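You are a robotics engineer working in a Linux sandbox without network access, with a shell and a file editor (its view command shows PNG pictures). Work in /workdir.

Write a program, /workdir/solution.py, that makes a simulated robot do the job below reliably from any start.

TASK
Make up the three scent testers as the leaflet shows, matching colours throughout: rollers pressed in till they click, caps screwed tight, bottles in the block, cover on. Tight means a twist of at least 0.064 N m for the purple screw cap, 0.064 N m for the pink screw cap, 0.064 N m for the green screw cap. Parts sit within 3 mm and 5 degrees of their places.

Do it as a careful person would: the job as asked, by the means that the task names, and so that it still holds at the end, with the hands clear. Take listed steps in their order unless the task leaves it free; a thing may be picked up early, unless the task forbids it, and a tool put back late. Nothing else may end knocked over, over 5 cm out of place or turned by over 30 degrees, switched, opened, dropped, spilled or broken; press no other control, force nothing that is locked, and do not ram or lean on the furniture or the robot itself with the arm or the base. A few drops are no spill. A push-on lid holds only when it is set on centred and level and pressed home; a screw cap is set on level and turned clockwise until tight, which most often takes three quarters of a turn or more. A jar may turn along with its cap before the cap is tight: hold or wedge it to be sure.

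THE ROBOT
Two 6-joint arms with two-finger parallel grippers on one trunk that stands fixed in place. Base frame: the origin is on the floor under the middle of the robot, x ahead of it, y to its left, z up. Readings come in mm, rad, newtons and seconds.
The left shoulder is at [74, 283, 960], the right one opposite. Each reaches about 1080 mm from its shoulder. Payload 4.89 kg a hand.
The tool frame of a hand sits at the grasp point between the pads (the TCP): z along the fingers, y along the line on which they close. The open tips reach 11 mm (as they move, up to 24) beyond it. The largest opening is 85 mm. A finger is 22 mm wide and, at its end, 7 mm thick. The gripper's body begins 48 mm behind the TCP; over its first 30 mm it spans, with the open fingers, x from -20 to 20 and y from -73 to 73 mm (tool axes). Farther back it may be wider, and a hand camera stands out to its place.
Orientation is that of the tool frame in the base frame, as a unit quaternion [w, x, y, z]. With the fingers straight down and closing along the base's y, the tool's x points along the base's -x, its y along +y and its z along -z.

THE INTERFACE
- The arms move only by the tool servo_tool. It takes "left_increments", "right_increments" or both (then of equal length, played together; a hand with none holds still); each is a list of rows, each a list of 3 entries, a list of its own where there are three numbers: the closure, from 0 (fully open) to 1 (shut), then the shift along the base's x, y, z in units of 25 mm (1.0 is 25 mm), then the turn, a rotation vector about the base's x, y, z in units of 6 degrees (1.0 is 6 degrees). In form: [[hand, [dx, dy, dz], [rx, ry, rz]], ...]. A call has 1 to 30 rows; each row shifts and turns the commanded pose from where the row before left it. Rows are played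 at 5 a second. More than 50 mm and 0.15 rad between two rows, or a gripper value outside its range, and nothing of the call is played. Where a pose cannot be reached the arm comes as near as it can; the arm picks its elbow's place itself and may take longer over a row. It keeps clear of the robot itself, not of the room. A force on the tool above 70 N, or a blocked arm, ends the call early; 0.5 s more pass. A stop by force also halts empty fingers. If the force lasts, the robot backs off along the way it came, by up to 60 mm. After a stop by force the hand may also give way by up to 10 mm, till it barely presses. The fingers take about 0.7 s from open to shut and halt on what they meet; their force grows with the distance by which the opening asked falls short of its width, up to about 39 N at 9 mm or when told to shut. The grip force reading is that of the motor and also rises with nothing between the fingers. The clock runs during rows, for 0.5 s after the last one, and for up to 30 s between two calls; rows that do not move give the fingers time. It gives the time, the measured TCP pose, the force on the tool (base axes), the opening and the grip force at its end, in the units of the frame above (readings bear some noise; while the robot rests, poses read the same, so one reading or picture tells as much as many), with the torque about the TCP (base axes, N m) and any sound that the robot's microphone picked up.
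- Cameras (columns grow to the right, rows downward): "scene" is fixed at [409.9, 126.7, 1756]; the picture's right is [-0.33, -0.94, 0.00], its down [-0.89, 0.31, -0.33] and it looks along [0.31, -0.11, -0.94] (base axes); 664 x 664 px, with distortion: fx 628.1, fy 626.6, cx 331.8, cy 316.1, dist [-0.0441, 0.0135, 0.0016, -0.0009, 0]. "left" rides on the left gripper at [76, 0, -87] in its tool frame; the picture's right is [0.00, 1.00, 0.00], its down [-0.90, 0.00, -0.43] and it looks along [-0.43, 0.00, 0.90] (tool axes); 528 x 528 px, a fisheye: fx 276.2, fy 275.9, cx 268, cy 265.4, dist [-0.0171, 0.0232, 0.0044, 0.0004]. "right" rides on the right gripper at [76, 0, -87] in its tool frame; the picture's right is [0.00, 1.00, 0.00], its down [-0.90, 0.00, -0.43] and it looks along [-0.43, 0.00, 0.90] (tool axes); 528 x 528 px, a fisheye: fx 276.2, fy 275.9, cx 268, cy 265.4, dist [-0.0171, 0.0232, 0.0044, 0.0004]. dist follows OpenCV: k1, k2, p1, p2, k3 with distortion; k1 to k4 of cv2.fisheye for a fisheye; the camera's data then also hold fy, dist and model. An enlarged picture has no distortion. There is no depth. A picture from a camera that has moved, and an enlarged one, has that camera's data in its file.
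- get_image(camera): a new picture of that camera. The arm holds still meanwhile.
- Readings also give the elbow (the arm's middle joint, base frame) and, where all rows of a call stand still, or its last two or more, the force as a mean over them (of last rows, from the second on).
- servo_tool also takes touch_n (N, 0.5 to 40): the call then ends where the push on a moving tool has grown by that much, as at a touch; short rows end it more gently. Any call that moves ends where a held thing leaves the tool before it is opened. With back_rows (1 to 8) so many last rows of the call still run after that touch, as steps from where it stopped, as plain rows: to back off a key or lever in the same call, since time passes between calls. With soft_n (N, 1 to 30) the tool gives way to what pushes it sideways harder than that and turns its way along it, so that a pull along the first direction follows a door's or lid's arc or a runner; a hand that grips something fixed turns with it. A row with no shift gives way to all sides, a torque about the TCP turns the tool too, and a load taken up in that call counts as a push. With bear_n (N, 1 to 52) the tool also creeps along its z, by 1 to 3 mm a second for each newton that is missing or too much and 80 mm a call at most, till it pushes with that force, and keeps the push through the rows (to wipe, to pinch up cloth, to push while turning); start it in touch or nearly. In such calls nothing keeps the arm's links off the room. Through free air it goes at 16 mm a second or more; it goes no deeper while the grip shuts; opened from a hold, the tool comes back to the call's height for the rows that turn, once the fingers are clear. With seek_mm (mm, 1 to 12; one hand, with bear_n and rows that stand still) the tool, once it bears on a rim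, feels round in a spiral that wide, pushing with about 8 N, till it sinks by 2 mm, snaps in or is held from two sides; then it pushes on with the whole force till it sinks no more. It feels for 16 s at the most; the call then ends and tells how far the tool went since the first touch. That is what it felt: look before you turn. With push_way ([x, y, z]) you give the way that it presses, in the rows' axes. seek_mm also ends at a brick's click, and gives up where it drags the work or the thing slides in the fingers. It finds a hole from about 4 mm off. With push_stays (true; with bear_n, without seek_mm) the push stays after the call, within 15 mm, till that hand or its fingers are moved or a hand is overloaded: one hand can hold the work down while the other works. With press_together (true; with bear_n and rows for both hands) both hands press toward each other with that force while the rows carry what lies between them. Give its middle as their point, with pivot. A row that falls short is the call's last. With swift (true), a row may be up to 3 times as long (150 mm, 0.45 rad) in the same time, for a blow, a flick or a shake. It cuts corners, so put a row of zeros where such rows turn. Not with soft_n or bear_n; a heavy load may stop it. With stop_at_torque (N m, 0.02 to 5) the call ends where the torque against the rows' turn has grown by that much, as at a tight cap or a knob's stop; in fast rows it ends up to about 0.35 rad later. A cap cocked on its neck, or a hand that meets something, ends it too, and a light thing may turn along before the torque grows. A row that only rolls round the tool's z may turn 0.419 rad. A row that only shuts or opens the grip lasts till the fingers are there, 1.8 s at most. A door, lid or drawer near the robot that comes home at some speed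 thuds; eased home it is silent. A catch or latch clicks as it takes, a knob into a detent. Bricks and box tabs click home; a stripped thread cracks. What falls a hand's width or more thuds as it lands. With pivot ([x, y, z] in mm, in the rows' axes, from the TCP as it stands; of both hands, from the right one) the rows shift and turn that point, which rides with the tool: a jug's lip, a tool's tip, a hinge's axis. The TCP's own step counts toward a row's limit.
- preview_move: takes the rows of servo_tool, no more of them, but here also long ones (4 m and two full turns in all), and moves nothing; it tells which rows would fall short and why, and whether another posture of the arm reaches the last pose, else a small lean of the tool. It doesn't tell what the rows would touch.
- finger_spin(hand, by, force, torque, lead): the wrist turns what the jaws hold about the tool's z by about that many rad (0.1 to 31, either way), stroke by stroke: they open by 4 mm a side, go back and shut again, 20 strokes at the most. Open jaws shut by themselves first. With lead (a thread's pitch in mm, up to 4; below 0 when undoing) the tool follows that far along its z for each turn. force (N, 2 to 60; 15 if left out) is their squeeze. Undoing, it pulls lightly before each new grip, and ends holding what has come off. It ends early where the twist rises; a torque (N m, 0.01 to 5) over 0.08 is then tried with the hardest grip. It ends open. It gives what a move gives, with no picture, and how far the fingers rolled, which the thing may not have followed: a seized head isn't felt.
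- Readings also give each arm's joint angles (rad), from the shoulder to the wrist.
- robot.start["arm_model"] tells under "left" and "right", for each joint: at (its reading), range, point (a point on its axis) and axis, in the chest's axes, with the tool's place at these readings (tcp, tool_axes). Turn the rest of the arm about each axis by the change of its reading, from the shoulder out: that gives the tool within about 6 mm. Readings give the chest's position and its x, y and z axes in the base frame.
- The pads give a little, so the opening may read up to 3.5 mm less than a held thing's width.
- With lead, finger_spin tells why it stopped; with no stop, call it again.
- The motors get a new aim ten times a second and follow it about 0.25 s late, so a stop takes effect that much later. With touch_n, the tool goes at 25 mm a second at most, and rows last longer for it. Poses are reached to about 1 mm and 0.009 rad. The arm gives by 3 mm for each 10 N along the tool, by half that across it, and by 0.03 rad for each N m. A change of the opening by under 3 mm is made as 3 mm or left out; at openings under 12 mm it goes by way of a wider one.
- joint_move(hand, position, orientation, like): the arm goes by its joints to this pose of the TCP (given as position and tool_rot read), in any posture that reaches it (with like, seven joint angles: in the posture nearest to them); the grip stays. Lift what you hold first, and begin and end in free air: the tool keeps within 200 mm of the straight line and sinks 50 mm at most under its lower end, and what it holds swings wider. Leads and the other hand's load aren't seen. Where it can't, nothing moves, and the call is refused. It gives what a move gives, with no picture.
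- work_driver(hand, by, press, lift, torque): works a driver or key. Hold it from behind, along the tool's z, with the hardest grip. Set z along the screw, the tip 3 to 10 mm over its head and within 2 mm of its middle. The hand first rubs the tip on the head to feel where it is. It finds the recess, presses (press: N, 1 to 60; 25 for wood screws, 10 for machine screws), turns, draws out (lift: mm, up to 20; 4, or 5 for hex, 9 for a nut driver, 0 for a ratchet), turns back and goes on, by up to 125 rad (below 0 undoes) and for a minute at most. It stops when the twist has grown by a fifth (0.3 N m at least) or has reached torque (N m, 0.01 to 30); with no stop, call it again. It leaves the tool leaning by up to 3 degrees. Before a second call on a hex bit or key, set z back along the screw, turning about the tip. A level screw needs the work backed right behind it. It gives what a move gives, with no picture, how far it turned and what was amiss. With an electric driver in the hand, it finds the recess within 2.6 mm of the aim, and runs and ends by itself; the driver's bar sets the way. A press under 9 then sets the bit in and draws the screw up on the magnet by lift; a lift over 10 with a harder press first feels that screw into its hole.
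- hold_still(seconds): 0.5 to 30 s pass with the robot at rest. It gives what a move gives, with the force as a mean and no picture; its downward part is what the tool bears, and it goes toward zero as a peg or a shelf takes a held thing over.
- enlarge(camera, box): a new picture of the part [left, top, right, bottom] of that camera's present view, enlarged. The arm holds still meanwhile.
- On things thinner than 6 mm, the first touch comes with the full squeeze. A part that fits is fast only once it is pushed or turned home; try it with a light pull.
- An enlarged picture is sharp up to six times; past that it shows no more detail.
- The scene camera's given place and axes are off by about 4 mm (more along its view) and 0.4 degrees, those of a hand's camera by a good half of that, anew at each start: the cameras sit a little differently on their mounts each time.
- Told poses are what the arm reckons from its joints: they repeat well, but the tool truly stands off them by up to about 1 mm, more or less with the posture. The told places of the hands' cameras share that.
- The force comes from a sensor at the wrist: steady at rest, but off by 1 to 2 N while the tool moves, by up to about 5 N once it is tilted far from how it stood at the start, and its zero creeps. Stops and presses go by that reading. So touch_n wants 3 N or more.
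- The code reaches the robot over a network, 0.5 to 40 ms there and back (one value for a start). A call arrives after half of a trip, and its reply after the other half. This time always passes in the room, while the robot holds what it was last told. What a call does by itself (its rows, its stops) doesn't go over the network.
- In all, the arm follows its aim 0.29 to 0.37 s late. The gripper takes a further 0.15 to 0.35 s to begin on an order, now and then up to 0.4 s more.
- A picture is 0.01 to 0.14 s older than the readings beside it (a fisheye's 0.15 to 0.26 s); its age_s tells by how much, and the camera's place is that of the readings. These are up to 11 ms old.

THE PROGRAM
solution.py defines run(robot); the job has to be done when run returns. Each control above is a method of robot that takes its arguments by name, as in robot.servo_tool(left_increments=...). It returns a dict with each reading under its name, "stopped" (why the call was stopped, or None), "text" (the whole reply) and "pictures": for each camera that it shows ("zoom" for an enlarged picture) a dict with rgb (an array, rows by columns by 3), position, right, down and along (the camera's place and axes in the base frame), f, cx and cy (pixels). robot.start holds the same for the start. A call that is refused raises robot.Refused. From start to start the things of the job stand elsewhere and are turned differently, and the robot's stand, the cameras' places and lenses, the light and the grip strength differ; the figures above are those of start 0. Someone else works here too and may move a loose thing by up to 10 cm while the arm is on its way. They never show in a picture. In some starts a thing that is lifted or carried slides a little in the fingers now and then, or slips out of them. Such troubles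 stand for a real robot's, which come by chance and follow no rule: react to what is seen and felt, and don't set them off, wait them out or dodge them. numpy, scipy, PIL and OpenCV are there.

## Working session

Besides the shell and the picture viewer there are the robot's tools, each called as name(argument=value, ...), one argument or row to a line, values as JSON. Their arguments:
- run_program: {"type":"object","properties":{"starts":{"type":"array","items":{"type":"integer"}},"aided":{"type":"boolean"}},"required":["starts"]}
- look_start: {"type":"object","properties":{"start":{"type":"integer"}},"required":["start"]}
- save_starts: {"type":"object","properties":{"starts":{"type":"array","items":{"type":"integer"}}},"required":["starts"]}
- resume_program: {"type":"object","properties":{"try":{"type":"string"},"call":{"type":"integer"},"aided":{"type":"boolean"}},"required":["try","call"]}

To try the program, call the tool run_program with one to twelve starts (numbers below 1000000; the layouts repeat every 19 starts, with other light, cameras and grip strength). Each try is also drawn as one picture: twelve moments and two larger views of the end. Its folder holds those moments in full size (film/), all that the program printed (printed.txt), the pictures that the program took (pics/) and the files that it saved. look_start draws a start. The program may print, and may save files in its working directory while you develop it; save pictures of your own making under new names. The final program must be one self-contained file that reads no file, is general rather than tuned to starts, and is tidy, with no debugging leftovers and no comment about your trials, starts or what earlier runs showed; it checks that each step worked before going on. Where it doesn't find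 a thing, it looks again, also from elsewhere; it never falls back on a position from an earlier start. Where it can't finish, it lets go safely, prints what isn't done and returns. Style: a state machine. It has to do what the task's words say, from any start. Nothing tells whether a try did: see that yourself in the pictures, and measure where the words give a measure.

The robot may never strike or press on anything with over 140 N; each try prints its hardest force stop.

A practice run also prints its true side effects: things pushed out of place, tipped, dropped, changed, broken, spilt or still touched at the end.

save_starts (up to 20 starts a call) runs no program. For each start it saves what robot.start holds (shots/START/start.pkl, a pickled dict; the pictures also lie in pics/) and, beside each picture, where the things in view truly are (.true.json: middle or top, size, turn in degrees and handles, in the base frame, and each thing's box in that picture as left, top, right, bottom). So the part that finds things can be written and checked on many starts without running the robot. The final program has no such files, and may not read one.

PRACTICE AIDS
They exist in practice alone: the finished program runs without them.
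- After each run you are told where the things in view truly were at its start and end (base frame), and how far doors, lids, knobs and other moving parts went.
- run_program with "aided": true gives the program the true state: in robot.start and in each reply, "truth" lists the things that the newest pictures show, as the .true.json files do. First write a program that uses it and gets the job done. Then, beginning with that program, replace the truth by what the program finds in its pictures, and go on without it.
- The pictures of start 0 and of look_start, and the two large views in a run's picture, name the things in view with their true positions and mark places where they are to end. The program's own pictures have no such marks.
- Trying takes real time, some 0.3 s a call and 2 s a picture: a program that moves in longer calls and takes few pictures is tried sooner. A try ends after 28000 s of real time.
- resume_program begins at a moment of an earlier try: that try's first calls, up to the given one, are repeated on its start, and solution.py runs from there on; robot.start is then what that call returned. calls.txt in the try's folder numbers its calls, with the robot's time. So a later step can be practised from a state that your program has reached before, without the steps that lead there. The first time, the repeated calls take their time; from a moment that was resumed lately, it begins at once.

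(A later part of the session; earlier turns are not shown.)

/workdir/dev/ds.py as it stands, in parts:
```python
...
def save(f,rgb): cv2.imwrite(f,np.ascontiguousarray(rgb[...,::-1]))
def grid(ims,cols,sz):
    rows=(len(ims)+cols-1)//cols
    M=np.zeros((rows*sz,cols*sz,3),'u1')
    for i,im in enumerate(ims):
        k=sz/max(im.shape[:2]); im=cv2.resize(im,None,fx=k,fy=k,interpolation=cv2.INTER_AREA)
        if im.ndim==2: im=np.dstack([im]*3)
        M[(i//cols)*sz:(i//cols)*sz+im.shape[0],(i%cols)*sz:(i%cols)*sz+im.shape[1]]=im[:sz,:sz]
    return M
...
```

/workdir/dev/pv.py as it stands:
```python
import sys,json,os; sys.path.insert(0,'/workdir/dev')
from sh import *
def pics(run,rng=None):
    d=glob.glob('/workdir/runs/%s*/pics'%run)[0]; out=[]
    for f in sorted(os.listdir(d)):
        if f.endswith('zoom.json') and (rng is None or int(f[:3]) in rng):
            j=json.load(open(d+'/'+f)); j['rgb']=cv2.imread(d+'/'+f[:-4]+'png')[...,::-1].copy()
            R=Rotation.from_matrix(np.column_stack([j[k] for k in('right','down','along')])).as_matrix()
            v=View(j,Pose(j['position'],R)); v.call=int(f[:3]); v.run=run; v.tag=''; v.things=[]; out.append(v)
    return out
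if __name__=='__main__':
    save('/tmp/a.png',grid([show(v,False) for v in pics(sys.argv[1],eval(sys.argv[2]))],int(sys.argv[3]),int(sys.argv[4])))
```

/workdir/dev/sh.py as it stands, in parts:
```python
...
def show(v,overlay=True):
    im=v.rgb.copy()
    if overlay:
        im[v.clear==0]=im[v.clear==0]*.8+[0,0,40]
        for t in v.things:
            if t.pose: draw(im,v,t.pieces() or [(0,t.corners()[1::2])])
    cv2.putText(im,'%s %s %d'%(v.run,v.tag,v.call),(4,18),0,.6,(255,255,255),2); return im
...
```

View /tmp/a.png

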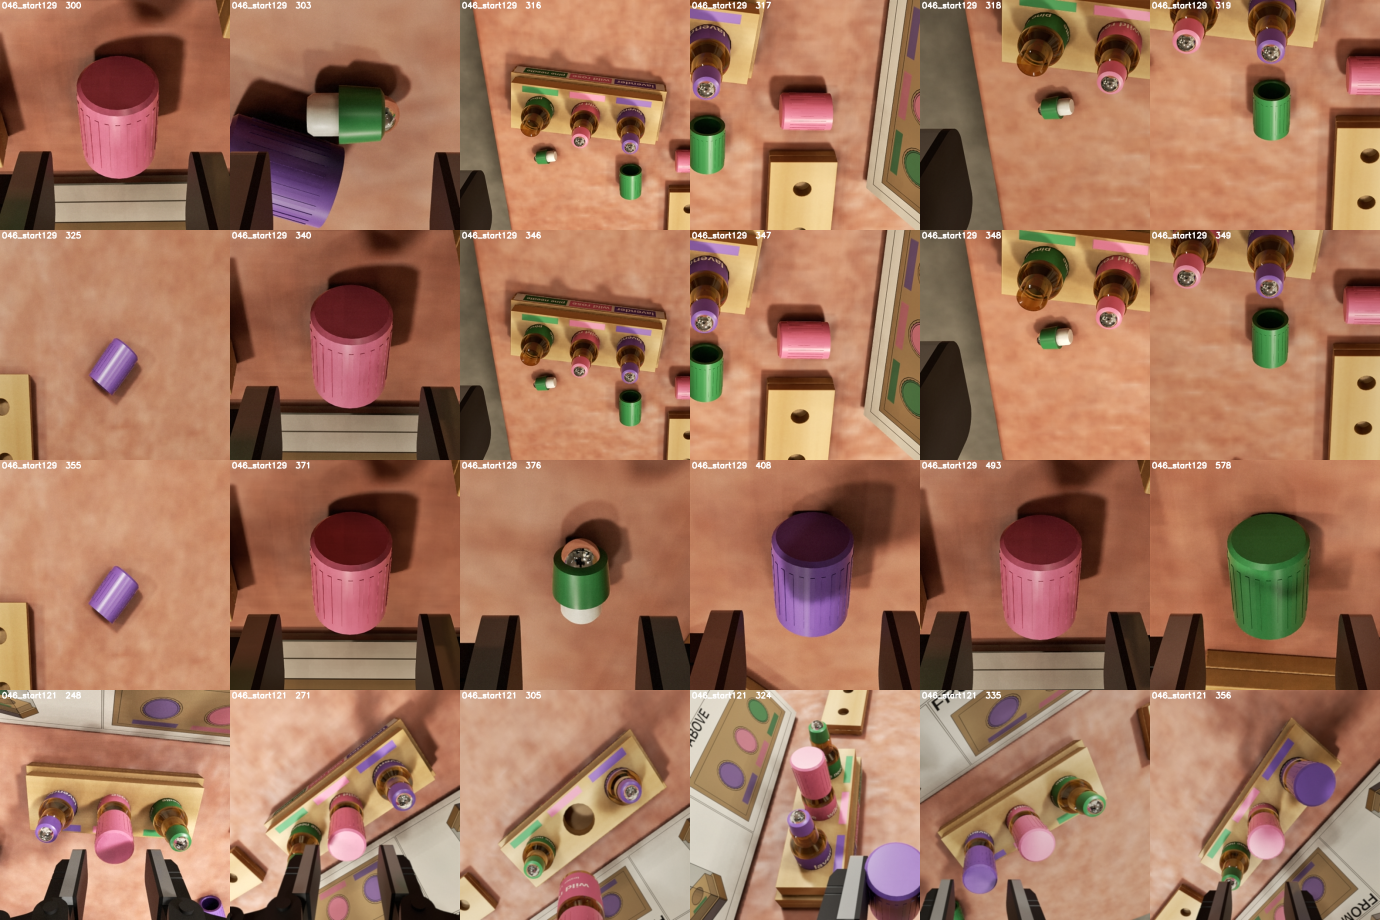

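View /workdir/runs/046_start129/film.png

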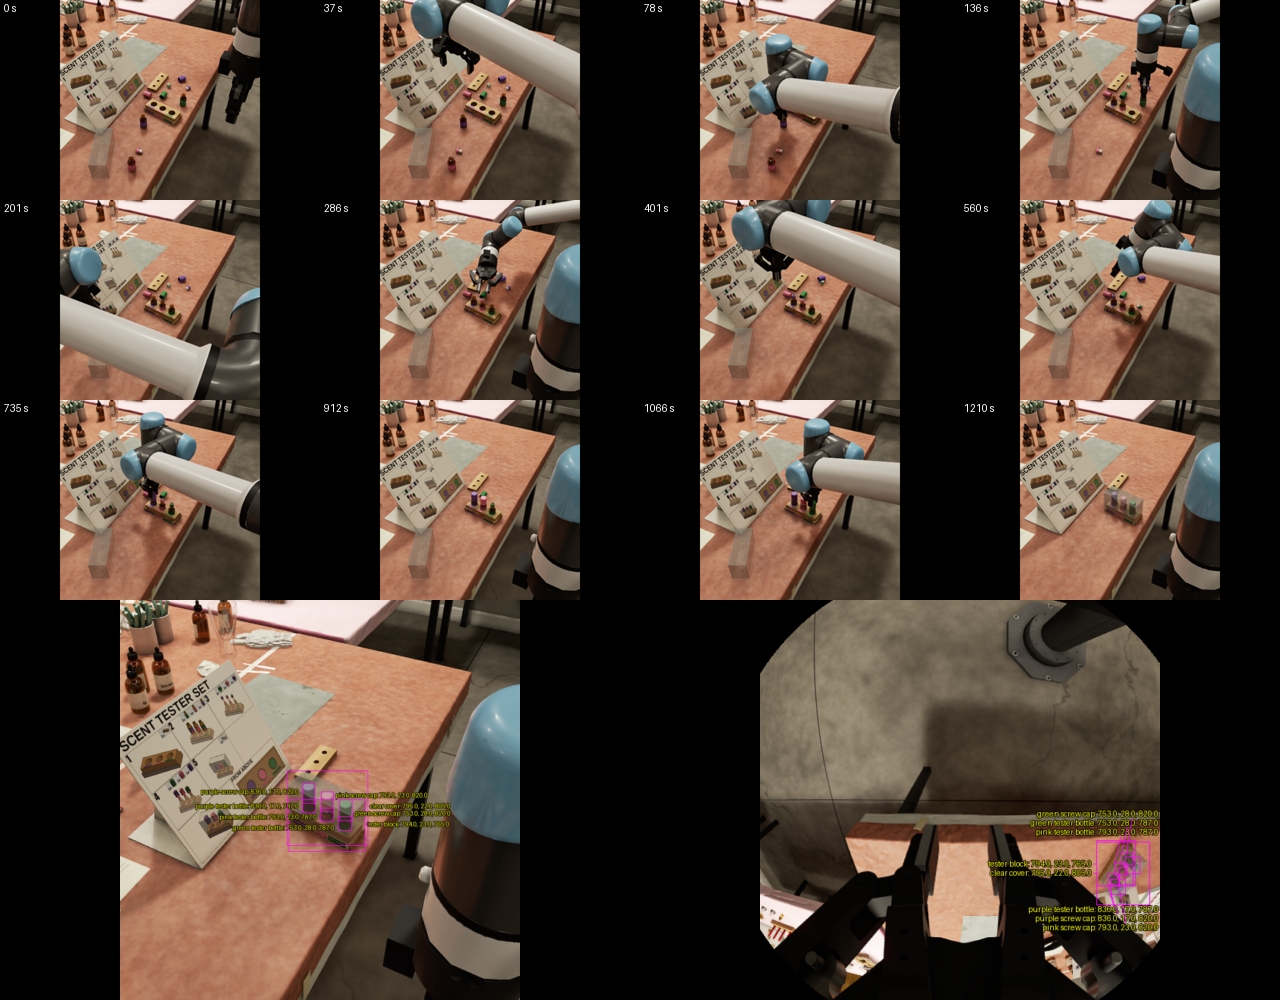

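```bash
cd /workdir && cmp solution.py dev/final_046.py && python3 dev/pv.py 046_start121 "(214,234)" 2 330
```

```text
(no output)
```

View /tmp/a.png

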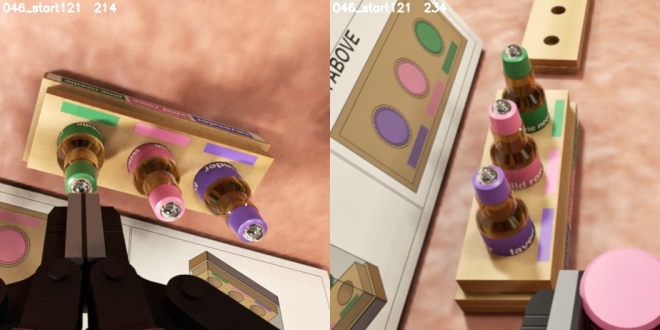

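run_program(
  starts=[130,131,132,133,134,135,136,137,138,139],
)

```text
start 130: the program ran to its end; ended at 991 s after 550 calls; force stops 0; side effects: none; picture: runs/047_start130/film.png
truly, at the start (base frame, mm): tester block middle [695.0, 33.0, 765.0], turned 39.0 degrees; purple tester bottle middle [630.0, 136.0, 779.0], turned 150.0 degrees; pink tester bottle middle [668.0, 255.0, 779.0], turned 80.0 degrees; green tester bottle middle [587.0, -13.0, 779.0], turned 172.0 degrees; clear cover middle [697.0, 365.0, 789.0], turned -98.0 degrees; purple roller middle [599.0, -67.0, 757.0], turned 143.0 degrees; purple screw cap middle [736.0, 173.0, 761.0], turned -126.0 degrees; pink roller middle [801.0, -185.0, 757.0], turned 21.0 degrees; pink screw cap middle [640.0, -135.0, 761.0], turned -32.0 degrees; green roller middle [589.0, -165.0, 757.0], turned -137.0 degrees; green screw cap middle [700.0, -244.0, 761.0], turned 82.0 degrees; roller rack middle [750.0, -140.0, 756.0], turned -90.0 degrees; leaflet middle [884.0, 60.0, 870.0], turned -90.0 degrees
truly, at the end (base frame, mm): tester block middle [696.0, 32.0, 765.0], turned 39.0 degrees; purple tester bottle middle [663.0, 5.0, 787.0], turned 25.0 degrees; pink tester bottle middle [696.0, 32.0, 787.0], turned -118.0 degrees; green tester bottle middle [728.0, 59.0, 787.0], turned 37.0 degrees; clear cover middle [696.0, 32.0, 805.0], turned -141.0 degrees; purple roller middle [663.0, 5.0, 820.0], turned -168.0 degrees; purple screw cap middle [663.0, 5.0, 820.0], turned -44.0 degrees; pink roller middle [696.0, 32.0, 820.0], turned 128.0 degrees; pink screw cap middle [696.0, 32.0, 820.0], turned -94.0 degrees; green roller middle [728.0, 59.0, 820.0],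 turned -44.0 degrees; green screw cap middle [728.0, 59.0, 820.0], turned -95.0 degrees
Trouble: the cover is not where it was
The three testers are made up.

start 131: the program ran to its end; ended at 943 s after 505 calls; force stops 0; side effects: none; picture: runs/047_start131/film.png
truly, at the start (base frame, mm): tester block middle [800.0, -72.0, 765.0], turned -94.0 degrees; purple tester bottle middle [660.0, 1.0, 779.0], turned -19.0 degrees; pink tester bottle middle [647.0, 292.0, 779.0], turned 155.0 degrees; green tester bottle middle [744.0, -232.0, 779.0], turned -5.0 degrees; clear cover middle [801.0, 259.0, 789.0], turned -121.0 degrees; purple roller middle [712.0, -103.0, 757.0], turned -25.0 degrees; purple screw cap middle [701.0, -388.0, 761.0], turned 52.0 degrees; pink roller middle [718.0, 13.0, 757.0], turned -89.0 degrees; pink screw cap middle [658.0, -150.0, 761.0], turned 141.0 degrees; green roller middle [752.0, -395.0, 757.0], turned -30.0 degrees; green screw cap middle [738.0, -183.0, 761.0], turned 5.0 degrees; roller rack middle [800.0, -240.0, 756.0], turned -90.0 degrees; leaflet middle [955.0, -21.0, 870.0], turned -89.0 degrees; record card middle [998.0, 214.0, 751.0], turned -88.0 degrees; paper straw middle [1010.0, 378.0, 756.0], turned 176.0 degrees; instruction card middle [1034.0, 363.0, 752.0], turned -90.0 degrees
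truly, at the end (base frame, mm): tester block middle [800.0, -71.0, 765.0], turned -94.0 degrees; purple tester bottle middle [803.0, -29.0, 787.0], turned -145.0 degrees; pink tester bottle middle [800.0, -71.0, 787.0], turned -26.0 degrees; green tester bottle middle [796.0, -113.0, 787.0], turned -113.0 degrees; clear cover middle [800.0, -72.0, 805.0], turned -95.0 degrees; purple roller middle [803.0, -29.0, 820.0], turned 84.0 degrees; purple screw cap middle [803.0, -29.0, 820.0], turned 161.0 degrees; pink roller middle [800.0, -71.0, 820.0], turned 132.0 degrees; pink screw cap middle [800.0, -71.0, 820.0], turned -46.0 degrees; green roller middle [796.0, -113.0, 820.0], turned 156.0 degrees; green screw cap middle [796.0, -113.0, 820.0], turned -21.0 degrees
truly, parts that move: spray button slides from 0 (shut) to 4 (open) mm: -0 at the start, -0 to -0 on the way, -0 at the end
Trouble: the fingers shut to 0 mm on the purple roller
The three testers are made up.

start 132: the program ran to its end; ended at 964 s after 511 calls; force stops 0; side effects: none; picture: runs/047_start132/film.png
truly, at the start (base frame, mm): tester block middle [728.0, 83.0, 765.0], turned -56.0 degrees; purple tester bottle middle [743.0, 198.0, 779.0], turned 34.0 degrees; pink tester bottle middle [776.0, 268.0, 779.0], turned 69.0 degrees; green tester bottle middle [835.0, 95.0, 779.0], turned 100.0 degrees; clear cover middle [845.0, 217.0, 789.0], turned -91.0 degrees; purple roller middle [832.0, -1.0, 757.0], turned 74.0 degrees; purple screw cap middle [724.0, -208.0, 761.0], turned 132.0 degrees; pink roller middle [696.0, -74.0, 757.0], turned 97.0 degrees; pink screw cap middle [740.0, -68.0, 761.0], turned -57.0 degrees; green roller middle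 [833.0, -240.0, 757.0], turned 41.0 degrees; green screw cap middle [789.0, -293.0, 761.0], turned 149.0 degrees; roller rack middle [850.0, -140.0, 756.0], turned -90.0 degrees
truly, at the end (base frame, mm): tester block middle [729.0, 81.0, 765.0], turned -56.0 degrees; purple tester bottle middle [705.0, 115.0, 787.0], turned -93.0 degrees; pink tester bottle middle [729.0, 80.0, 787.0], turned -68.0 degrees; green tester bottle middle [752.0, 46.0, 787.0], turned 14.0 degrees; clear cover middle [729.0, 80.0, 805.0], turned -56.0 degrees; purple roller middle [705.0, 115.0, 820.0], turned -42.0 degrees; purple screw cap middle [705.0, 115.0, 820.0], turned -135.0 degrees; pink roller middle [729.0, 80.0, 820.0], turned 84.0 degrees; pink screw cap middle [729.0, 80.0, 820.0], turned 175.0 degrees; green roller middle [752.0, 46.0, 820.0], turned 168.0 degrees; green screw cap middle [752.0, 46.0, 820.0], turned -63.0 degrees
Trouble: the green cap slipped out of the fingers
The three testers are made up.

start 133: the program ran to its end; ended at 889 s after 464 calls; force stops 0; side effects: none; picture: runs/047_start133/film.png
truly, at the start (base frame, mm): tester block middle [768.0, 46.0, 765.0], turned 59.0 degrees; purple tester bottle middle [671.0, 389.0, 779.0], turned -87.0 degrees; pink tester bottle middle [785.0, 154.0, 779.0], turned -106.0 degrees; green tester bottle middle [658.0, 206.0, 779.0], turned -92.0 degrees; clear cover middle [801.0, 406.0, 789.0], turned 117.0 degrees; purple roller middle [729.0, -212.0, 757.0], turned -8.0 degrees; purple screw cap middle [666.0, -214.0, 761.0], turned 5.0 degrees; pink roller middle [658.0, -169.0, 757.0], turned 93.0 degrees; pink screw cap middle [718.0, -128.0, 761.0], turned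 33.0 degrees; green roller middle [693.0, -73.0, 757.0], turned -172.0 degrees; green screw cap middle [717.0, 219.0, 761.0], turned 112.0 degrees; leaflet middle [950.0, 65.0, 870.0], turned -93.0 degrees; record card middle [998.0, 314.0, 751.0], turned -88.0 degrees; roller rack middle [800.0, -140.0, 756.0], turned -90.0 degrees
truly, at the end (base frame, mm): tester block middle [769.0, 45.0, 765.0], turned 59.0 degrees; purple tester bottle middle [747.0, 8.0, 787.0], turned 148.0 degrees; pink tester bottle middle [769.0, 44.0, 787.0], turned 138.0 degrees; green tester bottle middle [790.0, 81.0, 787.0], turned 123.0 degrees; clear cover middle [770.0, 45.0, 805.0], turned -121.0 degrees; purple roller middle [747.0, 8.0, 820.0], turned 167.0 degrees; purple screw cap middle [747.0, 8.0, 820.0], turned -22.0 degrees; pink roller middle [769.0, 44.0, 820.0], turned 150.0 degrees; pink screw cap middle [769.0, 44.0, 820.0], turned -75.0 degrees; green roller middle [790.0, 81.0, 820.0], turned -38.0 degrees; green screw cap middle [790.0, 81.0, 820.0], turned 127.0 degrees
truly, parts that move: spray button slides from 0 (shut) to 4 (open) mm: -0 at the start, -0 to -0 on the way, -0 at the end
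The three testers are made up.

start 134: the program ran to its end; ended at 1179 s after 634 calls; force stops 0; side effects: none; picture: runs/047_start134/film.png
truly, at the start (base frame, mm): tester block middle [824.0, 46.0, 765.0], turned -169.0 degrees; purple tester bottle middle [760.0, 145.0, 779.0], turned -144.0 degrees; pink tester bottle middle [862.0, 382.0, 779.0], turned 124.0 degrees; green tester bottle middle [762.0, -135.0, 779.0], turned -83.0 degrees; clear cover middle [789.0, 268.0, 789.0], turned -109.0 degrees; purple roller middle [803.0, -124.0, 757.0], turned -172.0 degrees; purple screw cap middle [794.0, -344.0, 761.0], turned -146.0 degrees; pink roller middle [878.0, -362.0, 757.0], turned -9.0 degrees; pink screw cap middle [813.0, -287.0, 761.0], turned -70.0 degrees; green roller middle [848.0, -98.0, 757.0], turned 167.0 degrees; green screw cap middle [881.0, -45.0, 761.0], turned 37.0 degrees
truly, at the end (base frame, mm): tester block middle [826.0, 45.0, 765.0], turned -170.0 degrees; purple tester bottle middle [867.0, 52.0, 787.0], turned -146.0 degrees; pink tester bottle middle [826.0, 45.0, 787.0], turned -8.0 degrees; green tester bottle middle [784.0, 38.0, 787.0], turned 154.0 degrees; clear cover middle [827.0, 45.0, 805.0], turned -170.0 degrees; purple roller middle [867.0, 52.0, 820.0], turned 171.0 degrees; purple screw cap middle [867.0, 52.0, 820.0], turned -27.0 degrees; pink roller middle [826.0, 45.0, 820.0], turned 118.0 degrees; pink screw cap middle [826.0, 45.0, 820.0], turned -107.0 degrees; green roller middle [784.0, 38.0, 820.0], turned 156.0 degrees; green screw cap middle [784.0, 38.0, 820.0], turned -162.0 degrees
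Trouble: the purple bottle slipped out of the fingers
Trouble: the pink roller slipped out of the fingers
Trouble: the pink roller is not where it was
Trouble: the pink bottle slipped out of the fingers
The three testers are made up.

start 135: the program ran to its end; ended at 890 s after 478 calls; force stops 0; side effects: none; picture: runs/047_start135/film.png
truly, at the start (base frame, mm): tester block middle [705.0, -81.0, 765.0], turned -74.0 degrees; purple tester bottle middle [855.0, -53.0, 779.0], turned 41.0 degrees; pink tester bottle middle [844.0, -167.0, 779.0], turned 92.0 degrees; green tester bottle middle [767.0, 156.0, 779.0], turned 41.0 degrees; clear cover middle [835.0, 223.0, 789.0], turned -94.0 degrees; purple roller middle [697.0, -345.0, 757.0], turned -171.0 degrees; purple screw cap middle [739.0, -276.0, 761.0], turned -156.0 degrees; pink roller middle [805.0, -5.0, 757.0], turned -6.0 degrees; pink screw cap middle [743.0, -392.0, 761.0], turned 111.0 degrees; green roller middle [799.0, -187.0, 757.0], turned -9.0 degrees; green screw cap middle [855.0, -404.0, 761.0], turned -95.0 degrees
truly, at the end (base frame, mm): tester block middle [705.0, -81.0, 765.0], turned -75.0 degrees; purple tester bottle middle [695.0, -40.0, 787.0], turned -92.0 degrees; pink tester bottle middle [706.0, -81.0, 787.0], turned -72.0 degrees; green tester bottle middle [717.0, -121.0, 787.0], turned -111.0 degrees; clear cover middle [706.0, -80.0, 805.0], turned -75.0 degrees; purple roller middle [695.0, -40.0, 820.0], turned 24.0 degrees; purple screw cap middle [695.0, -40.0, 820.0], turned 139.0 degrees; pink roller middle [706.0, -81.0, 820.0], turned 162.0 degrees; pink screw cap middle [706.0, -81.0, 820.0], turned 156.0 degrees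; green roller middle [717.0, -121.0, 820.0], turned 169.0 degrees; green screw cap middle [717.0, -121.0, 820.0], turned -9.0 degrees
The three testers are made up.

start 136: the program ran to its end; ended at 975 s after 537 calls; force stops 0; side effects: none; picture: runs/047_start136/film.png
truly, at the start (base frame, mm): tester block middle [753.0, 74.0, 765.0], turned -99.0 degrees; purple tester bottle middle [781.0, 182.0, 779.0], turned -116.0 degrees; pink tester bottle middle [837.0, 134.0, 779.0], turned -169.0 degrees; green tester bottle middle [699.0, 286.0, 779.0], turned 94.0 degrees; clear cover middle [831.0, 373.0, 789.0], turned 94.0 degrees; purple roller middle [842.0, -22.0, 757.0], turned 169.0 degrees; purple screw cap middle [777.0, -182.0, 761.0], turned 161.0 degrees; pink roller middle [851.0, -249.0, 757.0], turned -153.0 degrees; pink screw cap middle [786.0, -86.0, 761.0], turned 102.0 degrees; green roller middle [703.0, -183.0, 757.0], turned 16.0 degrees; green screw cap middle [768.0, 255.0, 761.0], turned -87.0 degrees
truly, at the end (base frame, mm): tester block middle [754.0, 72.0, 765.0], turned -99.0 degrees; purple tester bottle middle [760.0, 114.0, 787.0], turned 119.0 degrees; pink tester bottle middle [753.0, 72.0, 787.0], turned 21.0 degrees; green tester bottle middle [747.0, 30.0, 787.0], turned -55.0 degrees; clear cover middle [755.0, 72.0, 805.0], turned -99.0 degrees; purple roller middle [760.0, 114.0, 820.0], turned -33.0 degrees; purple screw cap middle [760.0, 114.0, 820.0], turned -156.0 degrees; pink roller middle [753.0, 72.0, 820.0], turned 34.0 degrees; pink screw cap middle [753.0, 72.0, 820.0], turned -49.0 degrees; green roller middle [747.0, 30.0, 820.0], turned 162.0 degrees; green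 screw cap middle [747.0, 30.0, 820.0], turned -16.0 degrees
Trouble: the green bottle slipped out of the fingers
The three testers are made up.

start 137: the program ran to its end; ended at 968 s after 517 calls; force stops 0; side effects: none; picture: runs/047_start137/film.png
truly, at the start (base frame, mm): tester block middle [879.0, -42.0, 765.0], turned -101.0 degrees; purple tester bottle middle [712.0, -171.0, 779.0], turned -52.0 degrees; pink tester bottle middle [854.0, 280.0, 779.0], turned -35.0 degrees; green tester bottle middle [810.0, 226.0, 779.0], turned 177.0 degrees; clear cover middle [926.0, 290.0, 789.0], turned -89.0 degrees; purple roller middle [818.0, 78.0, 757.0], turned -160.0 degrees; purple screw cap middle [771.0, -316.0, 761.0], turned -135.0 degrees; pink roller middle [850.0, -278.0, 757.0], turned 79.0 degrees; pink screw cap middle [804.0, -159.0, 761.0], turned -28.0 degrees; green roller middle [884.0, -147.0, 757.0], turned 119.0 degrees; green screw cap middle [797.0, -63.0, 761.0], turned 111.0 degrees
truly, at the end (base frame, mm): tester block middle [858.0, -18.0, 765.0], turned -89.0 degrees; purple tester bottle middle [857.0, 24.0, 787.0], turned 173.0 degrees; pink tester bottle middle [858.0, -18.0, 787.0], turned -88.0 degrees; green tester bottle middle [859.0, -60.0, 787.0], turned 173.0 degrees; clear cover middle [859.0, -19.0, 805.0], turned -89.0 degrees; purple roller middle [857.0, 24.0, 820.0], turned -43.0 degrees; purple screw cap middle [857.0, 24.0, 820.0], turned -177.0 degrees; pink roller middle [858.0, -18.0, 820.0], turned -27.0 degrees; pink screw cap middle [858.0, -18.0, 820.0], turned 139.0 degrees; green screw cap middle [859.0, -60.0, 820.0], turned -11.0 degrees
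The three testers are made up.

start 138: the program ran to its end; ended at 923 s after 489 calls; force stops 0; side effects: none; picture: runs/047_start138/film.png
truly, at the start (base frame, mm): tester block middle [688.0, -32.0, 765.0], turned -123.0 degrees; purple tester bottle middle [697.0, 225.0, 779.0], turned -170.0 degrees; pink tester bottle middle [647.0, 220.0, 779.0], turned 48.0 degrees; green tester bottle middle [789.0, -81.0, 779.0], turned 39.0 degrees; clear cover middle [830.0, 219.0, 789.0], turned -21.0 degrees; purple roller middle [673.0, -296.0, 757.0], turned 73.0 degrees; purple screw cap middle [670.0, -217.0, 761.0], turned -117.0 degrees; pink roller middle [763.0, -367.0, 757.0], turned -145.0 degrees; pink screw cap middle [713.0, -143.0, 761.0], turned -150.0 degrees; green roller middle [639.0, -388.0, 757.0], turned -41.0 degrees; green screw cap middle [827.0, -379.0, 761.0], turned 47.0 degrees; roller rack middle [800.0, -240.0, 756.0], turned -90.0 degrees
truly, at the end (base frame, mm): tester block middle [690.0, -32.0, 765.0], turned -124.0 degrees; purple tester bottle middle [712.0, 3.0, 787.0], turned 85.0 degrees; pink tester bottle middle [690.0, -31.0, 787.0], turned -107.0 degrees; green tester bottle middle [667.0, -67.0, 787.0], turned -101.0 degrees; clear cover middle [691.0, -32.0, 805.0], turned 56.0 degrees; purple roller middle [712.0, 3.0, 820.0], turned 177.0 degrees; purple screw cap middle [712.0, 3.0, 820.0], turned 119.0 degrees; pink roller middle [690.0, -31.0, 820.0], turned 171.0 degrees; pink screw cap middle [690.0, -31.0, 820.0], turned 102.0 degrees; green roller middle [667.0, -67.0, 820.0], turned 167.0 degrees; green screw cap middle [667.0, -67.0, 820.0], turned -45.0 degrees
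truly, parts that move: spray button slides from 0 (shut) to 4 (open) mm: -0 at the start, -0 to -0 on the way, -0 at the end
The three testers are made up.

start 139: the program ran to its end; ended at 1026 s after 544 calls; force stops 0; side effects: none; picture: runs/047_start139/film.png
truly, at the start (base frame, mm): tester block middle [889.0, 61.0, 765.0], turned 93.0 degrees; purple tester bottle middle [803.0, 40.0, 779.0], turned 84.0 degrees; pink tester bottle middle [780.0, 154.0, 779.0], turned -8.0 degrees; green tester bottle middle [748.0, 38.0, 779.0], turned 90.0 degrees; clear cover middle [906.0, 339.0, 789.0], turned -176.0 degrees; purple roller middle [754.0, -36.0, 757.0], turned -82.0 degrees; purple screw cap middle [850.0, -55.0, 761.0], turned -124.0 degrees; pink roller middle [803.0, -18.0, 757.0], turned 176.0 degrees; pink screw cap middle [768.0, -157.0, 761.0], turned 19.0 degrees; green roller middle [807.0, 95.0, 757.0], turned -8.0 degrees; green screw cap middle [791.0, -274.0, 761.0], turned 133.0 degrees
truly, at the end (base frame, mm): tester block middle [866.0, 82.0, 765.0], turned 93.0 degrees; purple tester bottle middle [868.0, 40.0, 787.0], turned -23.0 degrees; pink tester bottle middle [865.0, 82.0, 787.0], turned -148.0 degrees; green tester bottle middle [864.0, 124.0, 787.0], turned -40.0 degrees; clear cover middle [866.0, 82.0, 805.0], turned 93.0 degrees; purple roller middle [868.0, 40.0, 820.0], turned 163.0 degrees; purple screw cap middle [868.0, 40.0, 820.0], turned -1.0 degrees; pink roller middle [865.0, 82.0, 820.0], turned 149.0 degrees; pink screw cap middle [865.0, 82.0, 820.0], turned -26.0 degrees; green screw cap middle [864.0, 124.0, 820.0], turned -50.0 degrees
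Trouble: the green bottle slipped out of the fingers
The three testers are made up.
```

```bash
cd /workdir && python3 - <<'E'
import sys; sys.path.insert(0,'dev')
from pv import *
ims=[]
for run in ('047_start137','047_start139'):
    V=[v for v in pics(run) if v.f<1000]; ims+=[show(v,False) for v in V[-16:-2:3]]
save('/tmp/a.png',grid(ims,5,260))
E
cmp solution.py dev/final_046.py && echo same; grep -c "development aids" solution.py; grep -n -E "open\(|pickle|truth|import (os|sys|json)" solution.py; tail -14 solution.py; cat runs/04[67]_start*/printed.txt | grep -c slipped; grep -l slipped runs/04[67]_start*/printed.txt | wc -l
```

```text
same
0
                if thing.kind not in ("block", "rack") and not (isinstance(thing.base, Thing) and thing in self.fast)]


def run(robot):
    job = Job(robot)
    state = job.survey
    while state:
        try:
            state = state()
        except Exception as trouble:   # a failed check, a refused call or a picture that made no sense
            print(f"{type(trouble).__name__}: {trouble}")
            job.setbacks += 1
            state = job.recover if job.setbacks < SETBACKS else job.give_up if job.setbacks < SETBACKS + 3 else None
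    print("Not done: " + ", ".join(job.undone()) if job.undone() else "The three testers are made up.")
10
7
```

View /tmp/a.png

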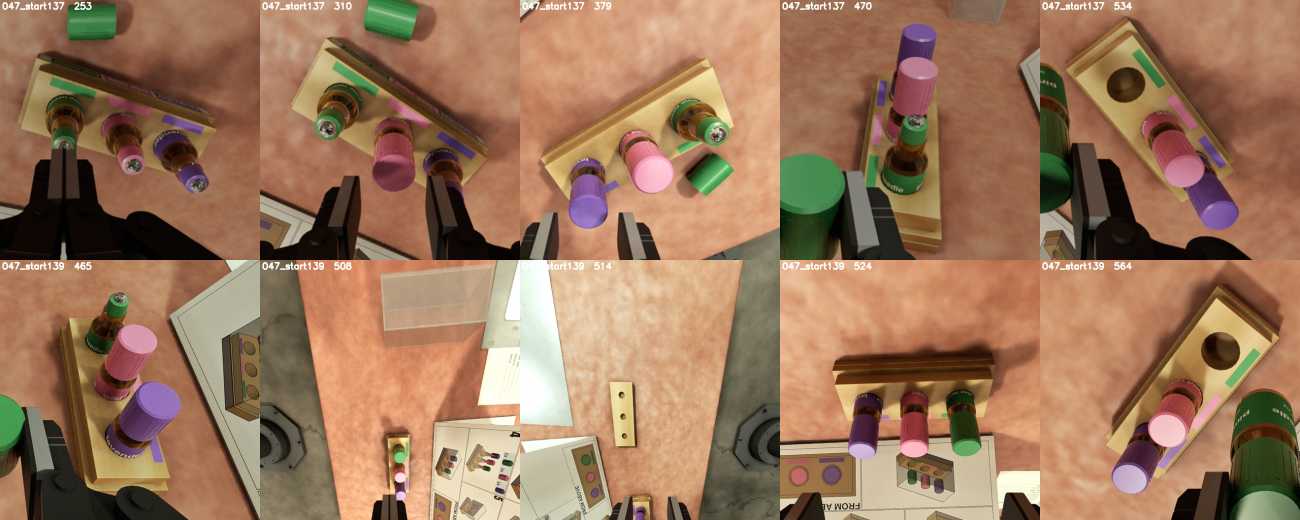

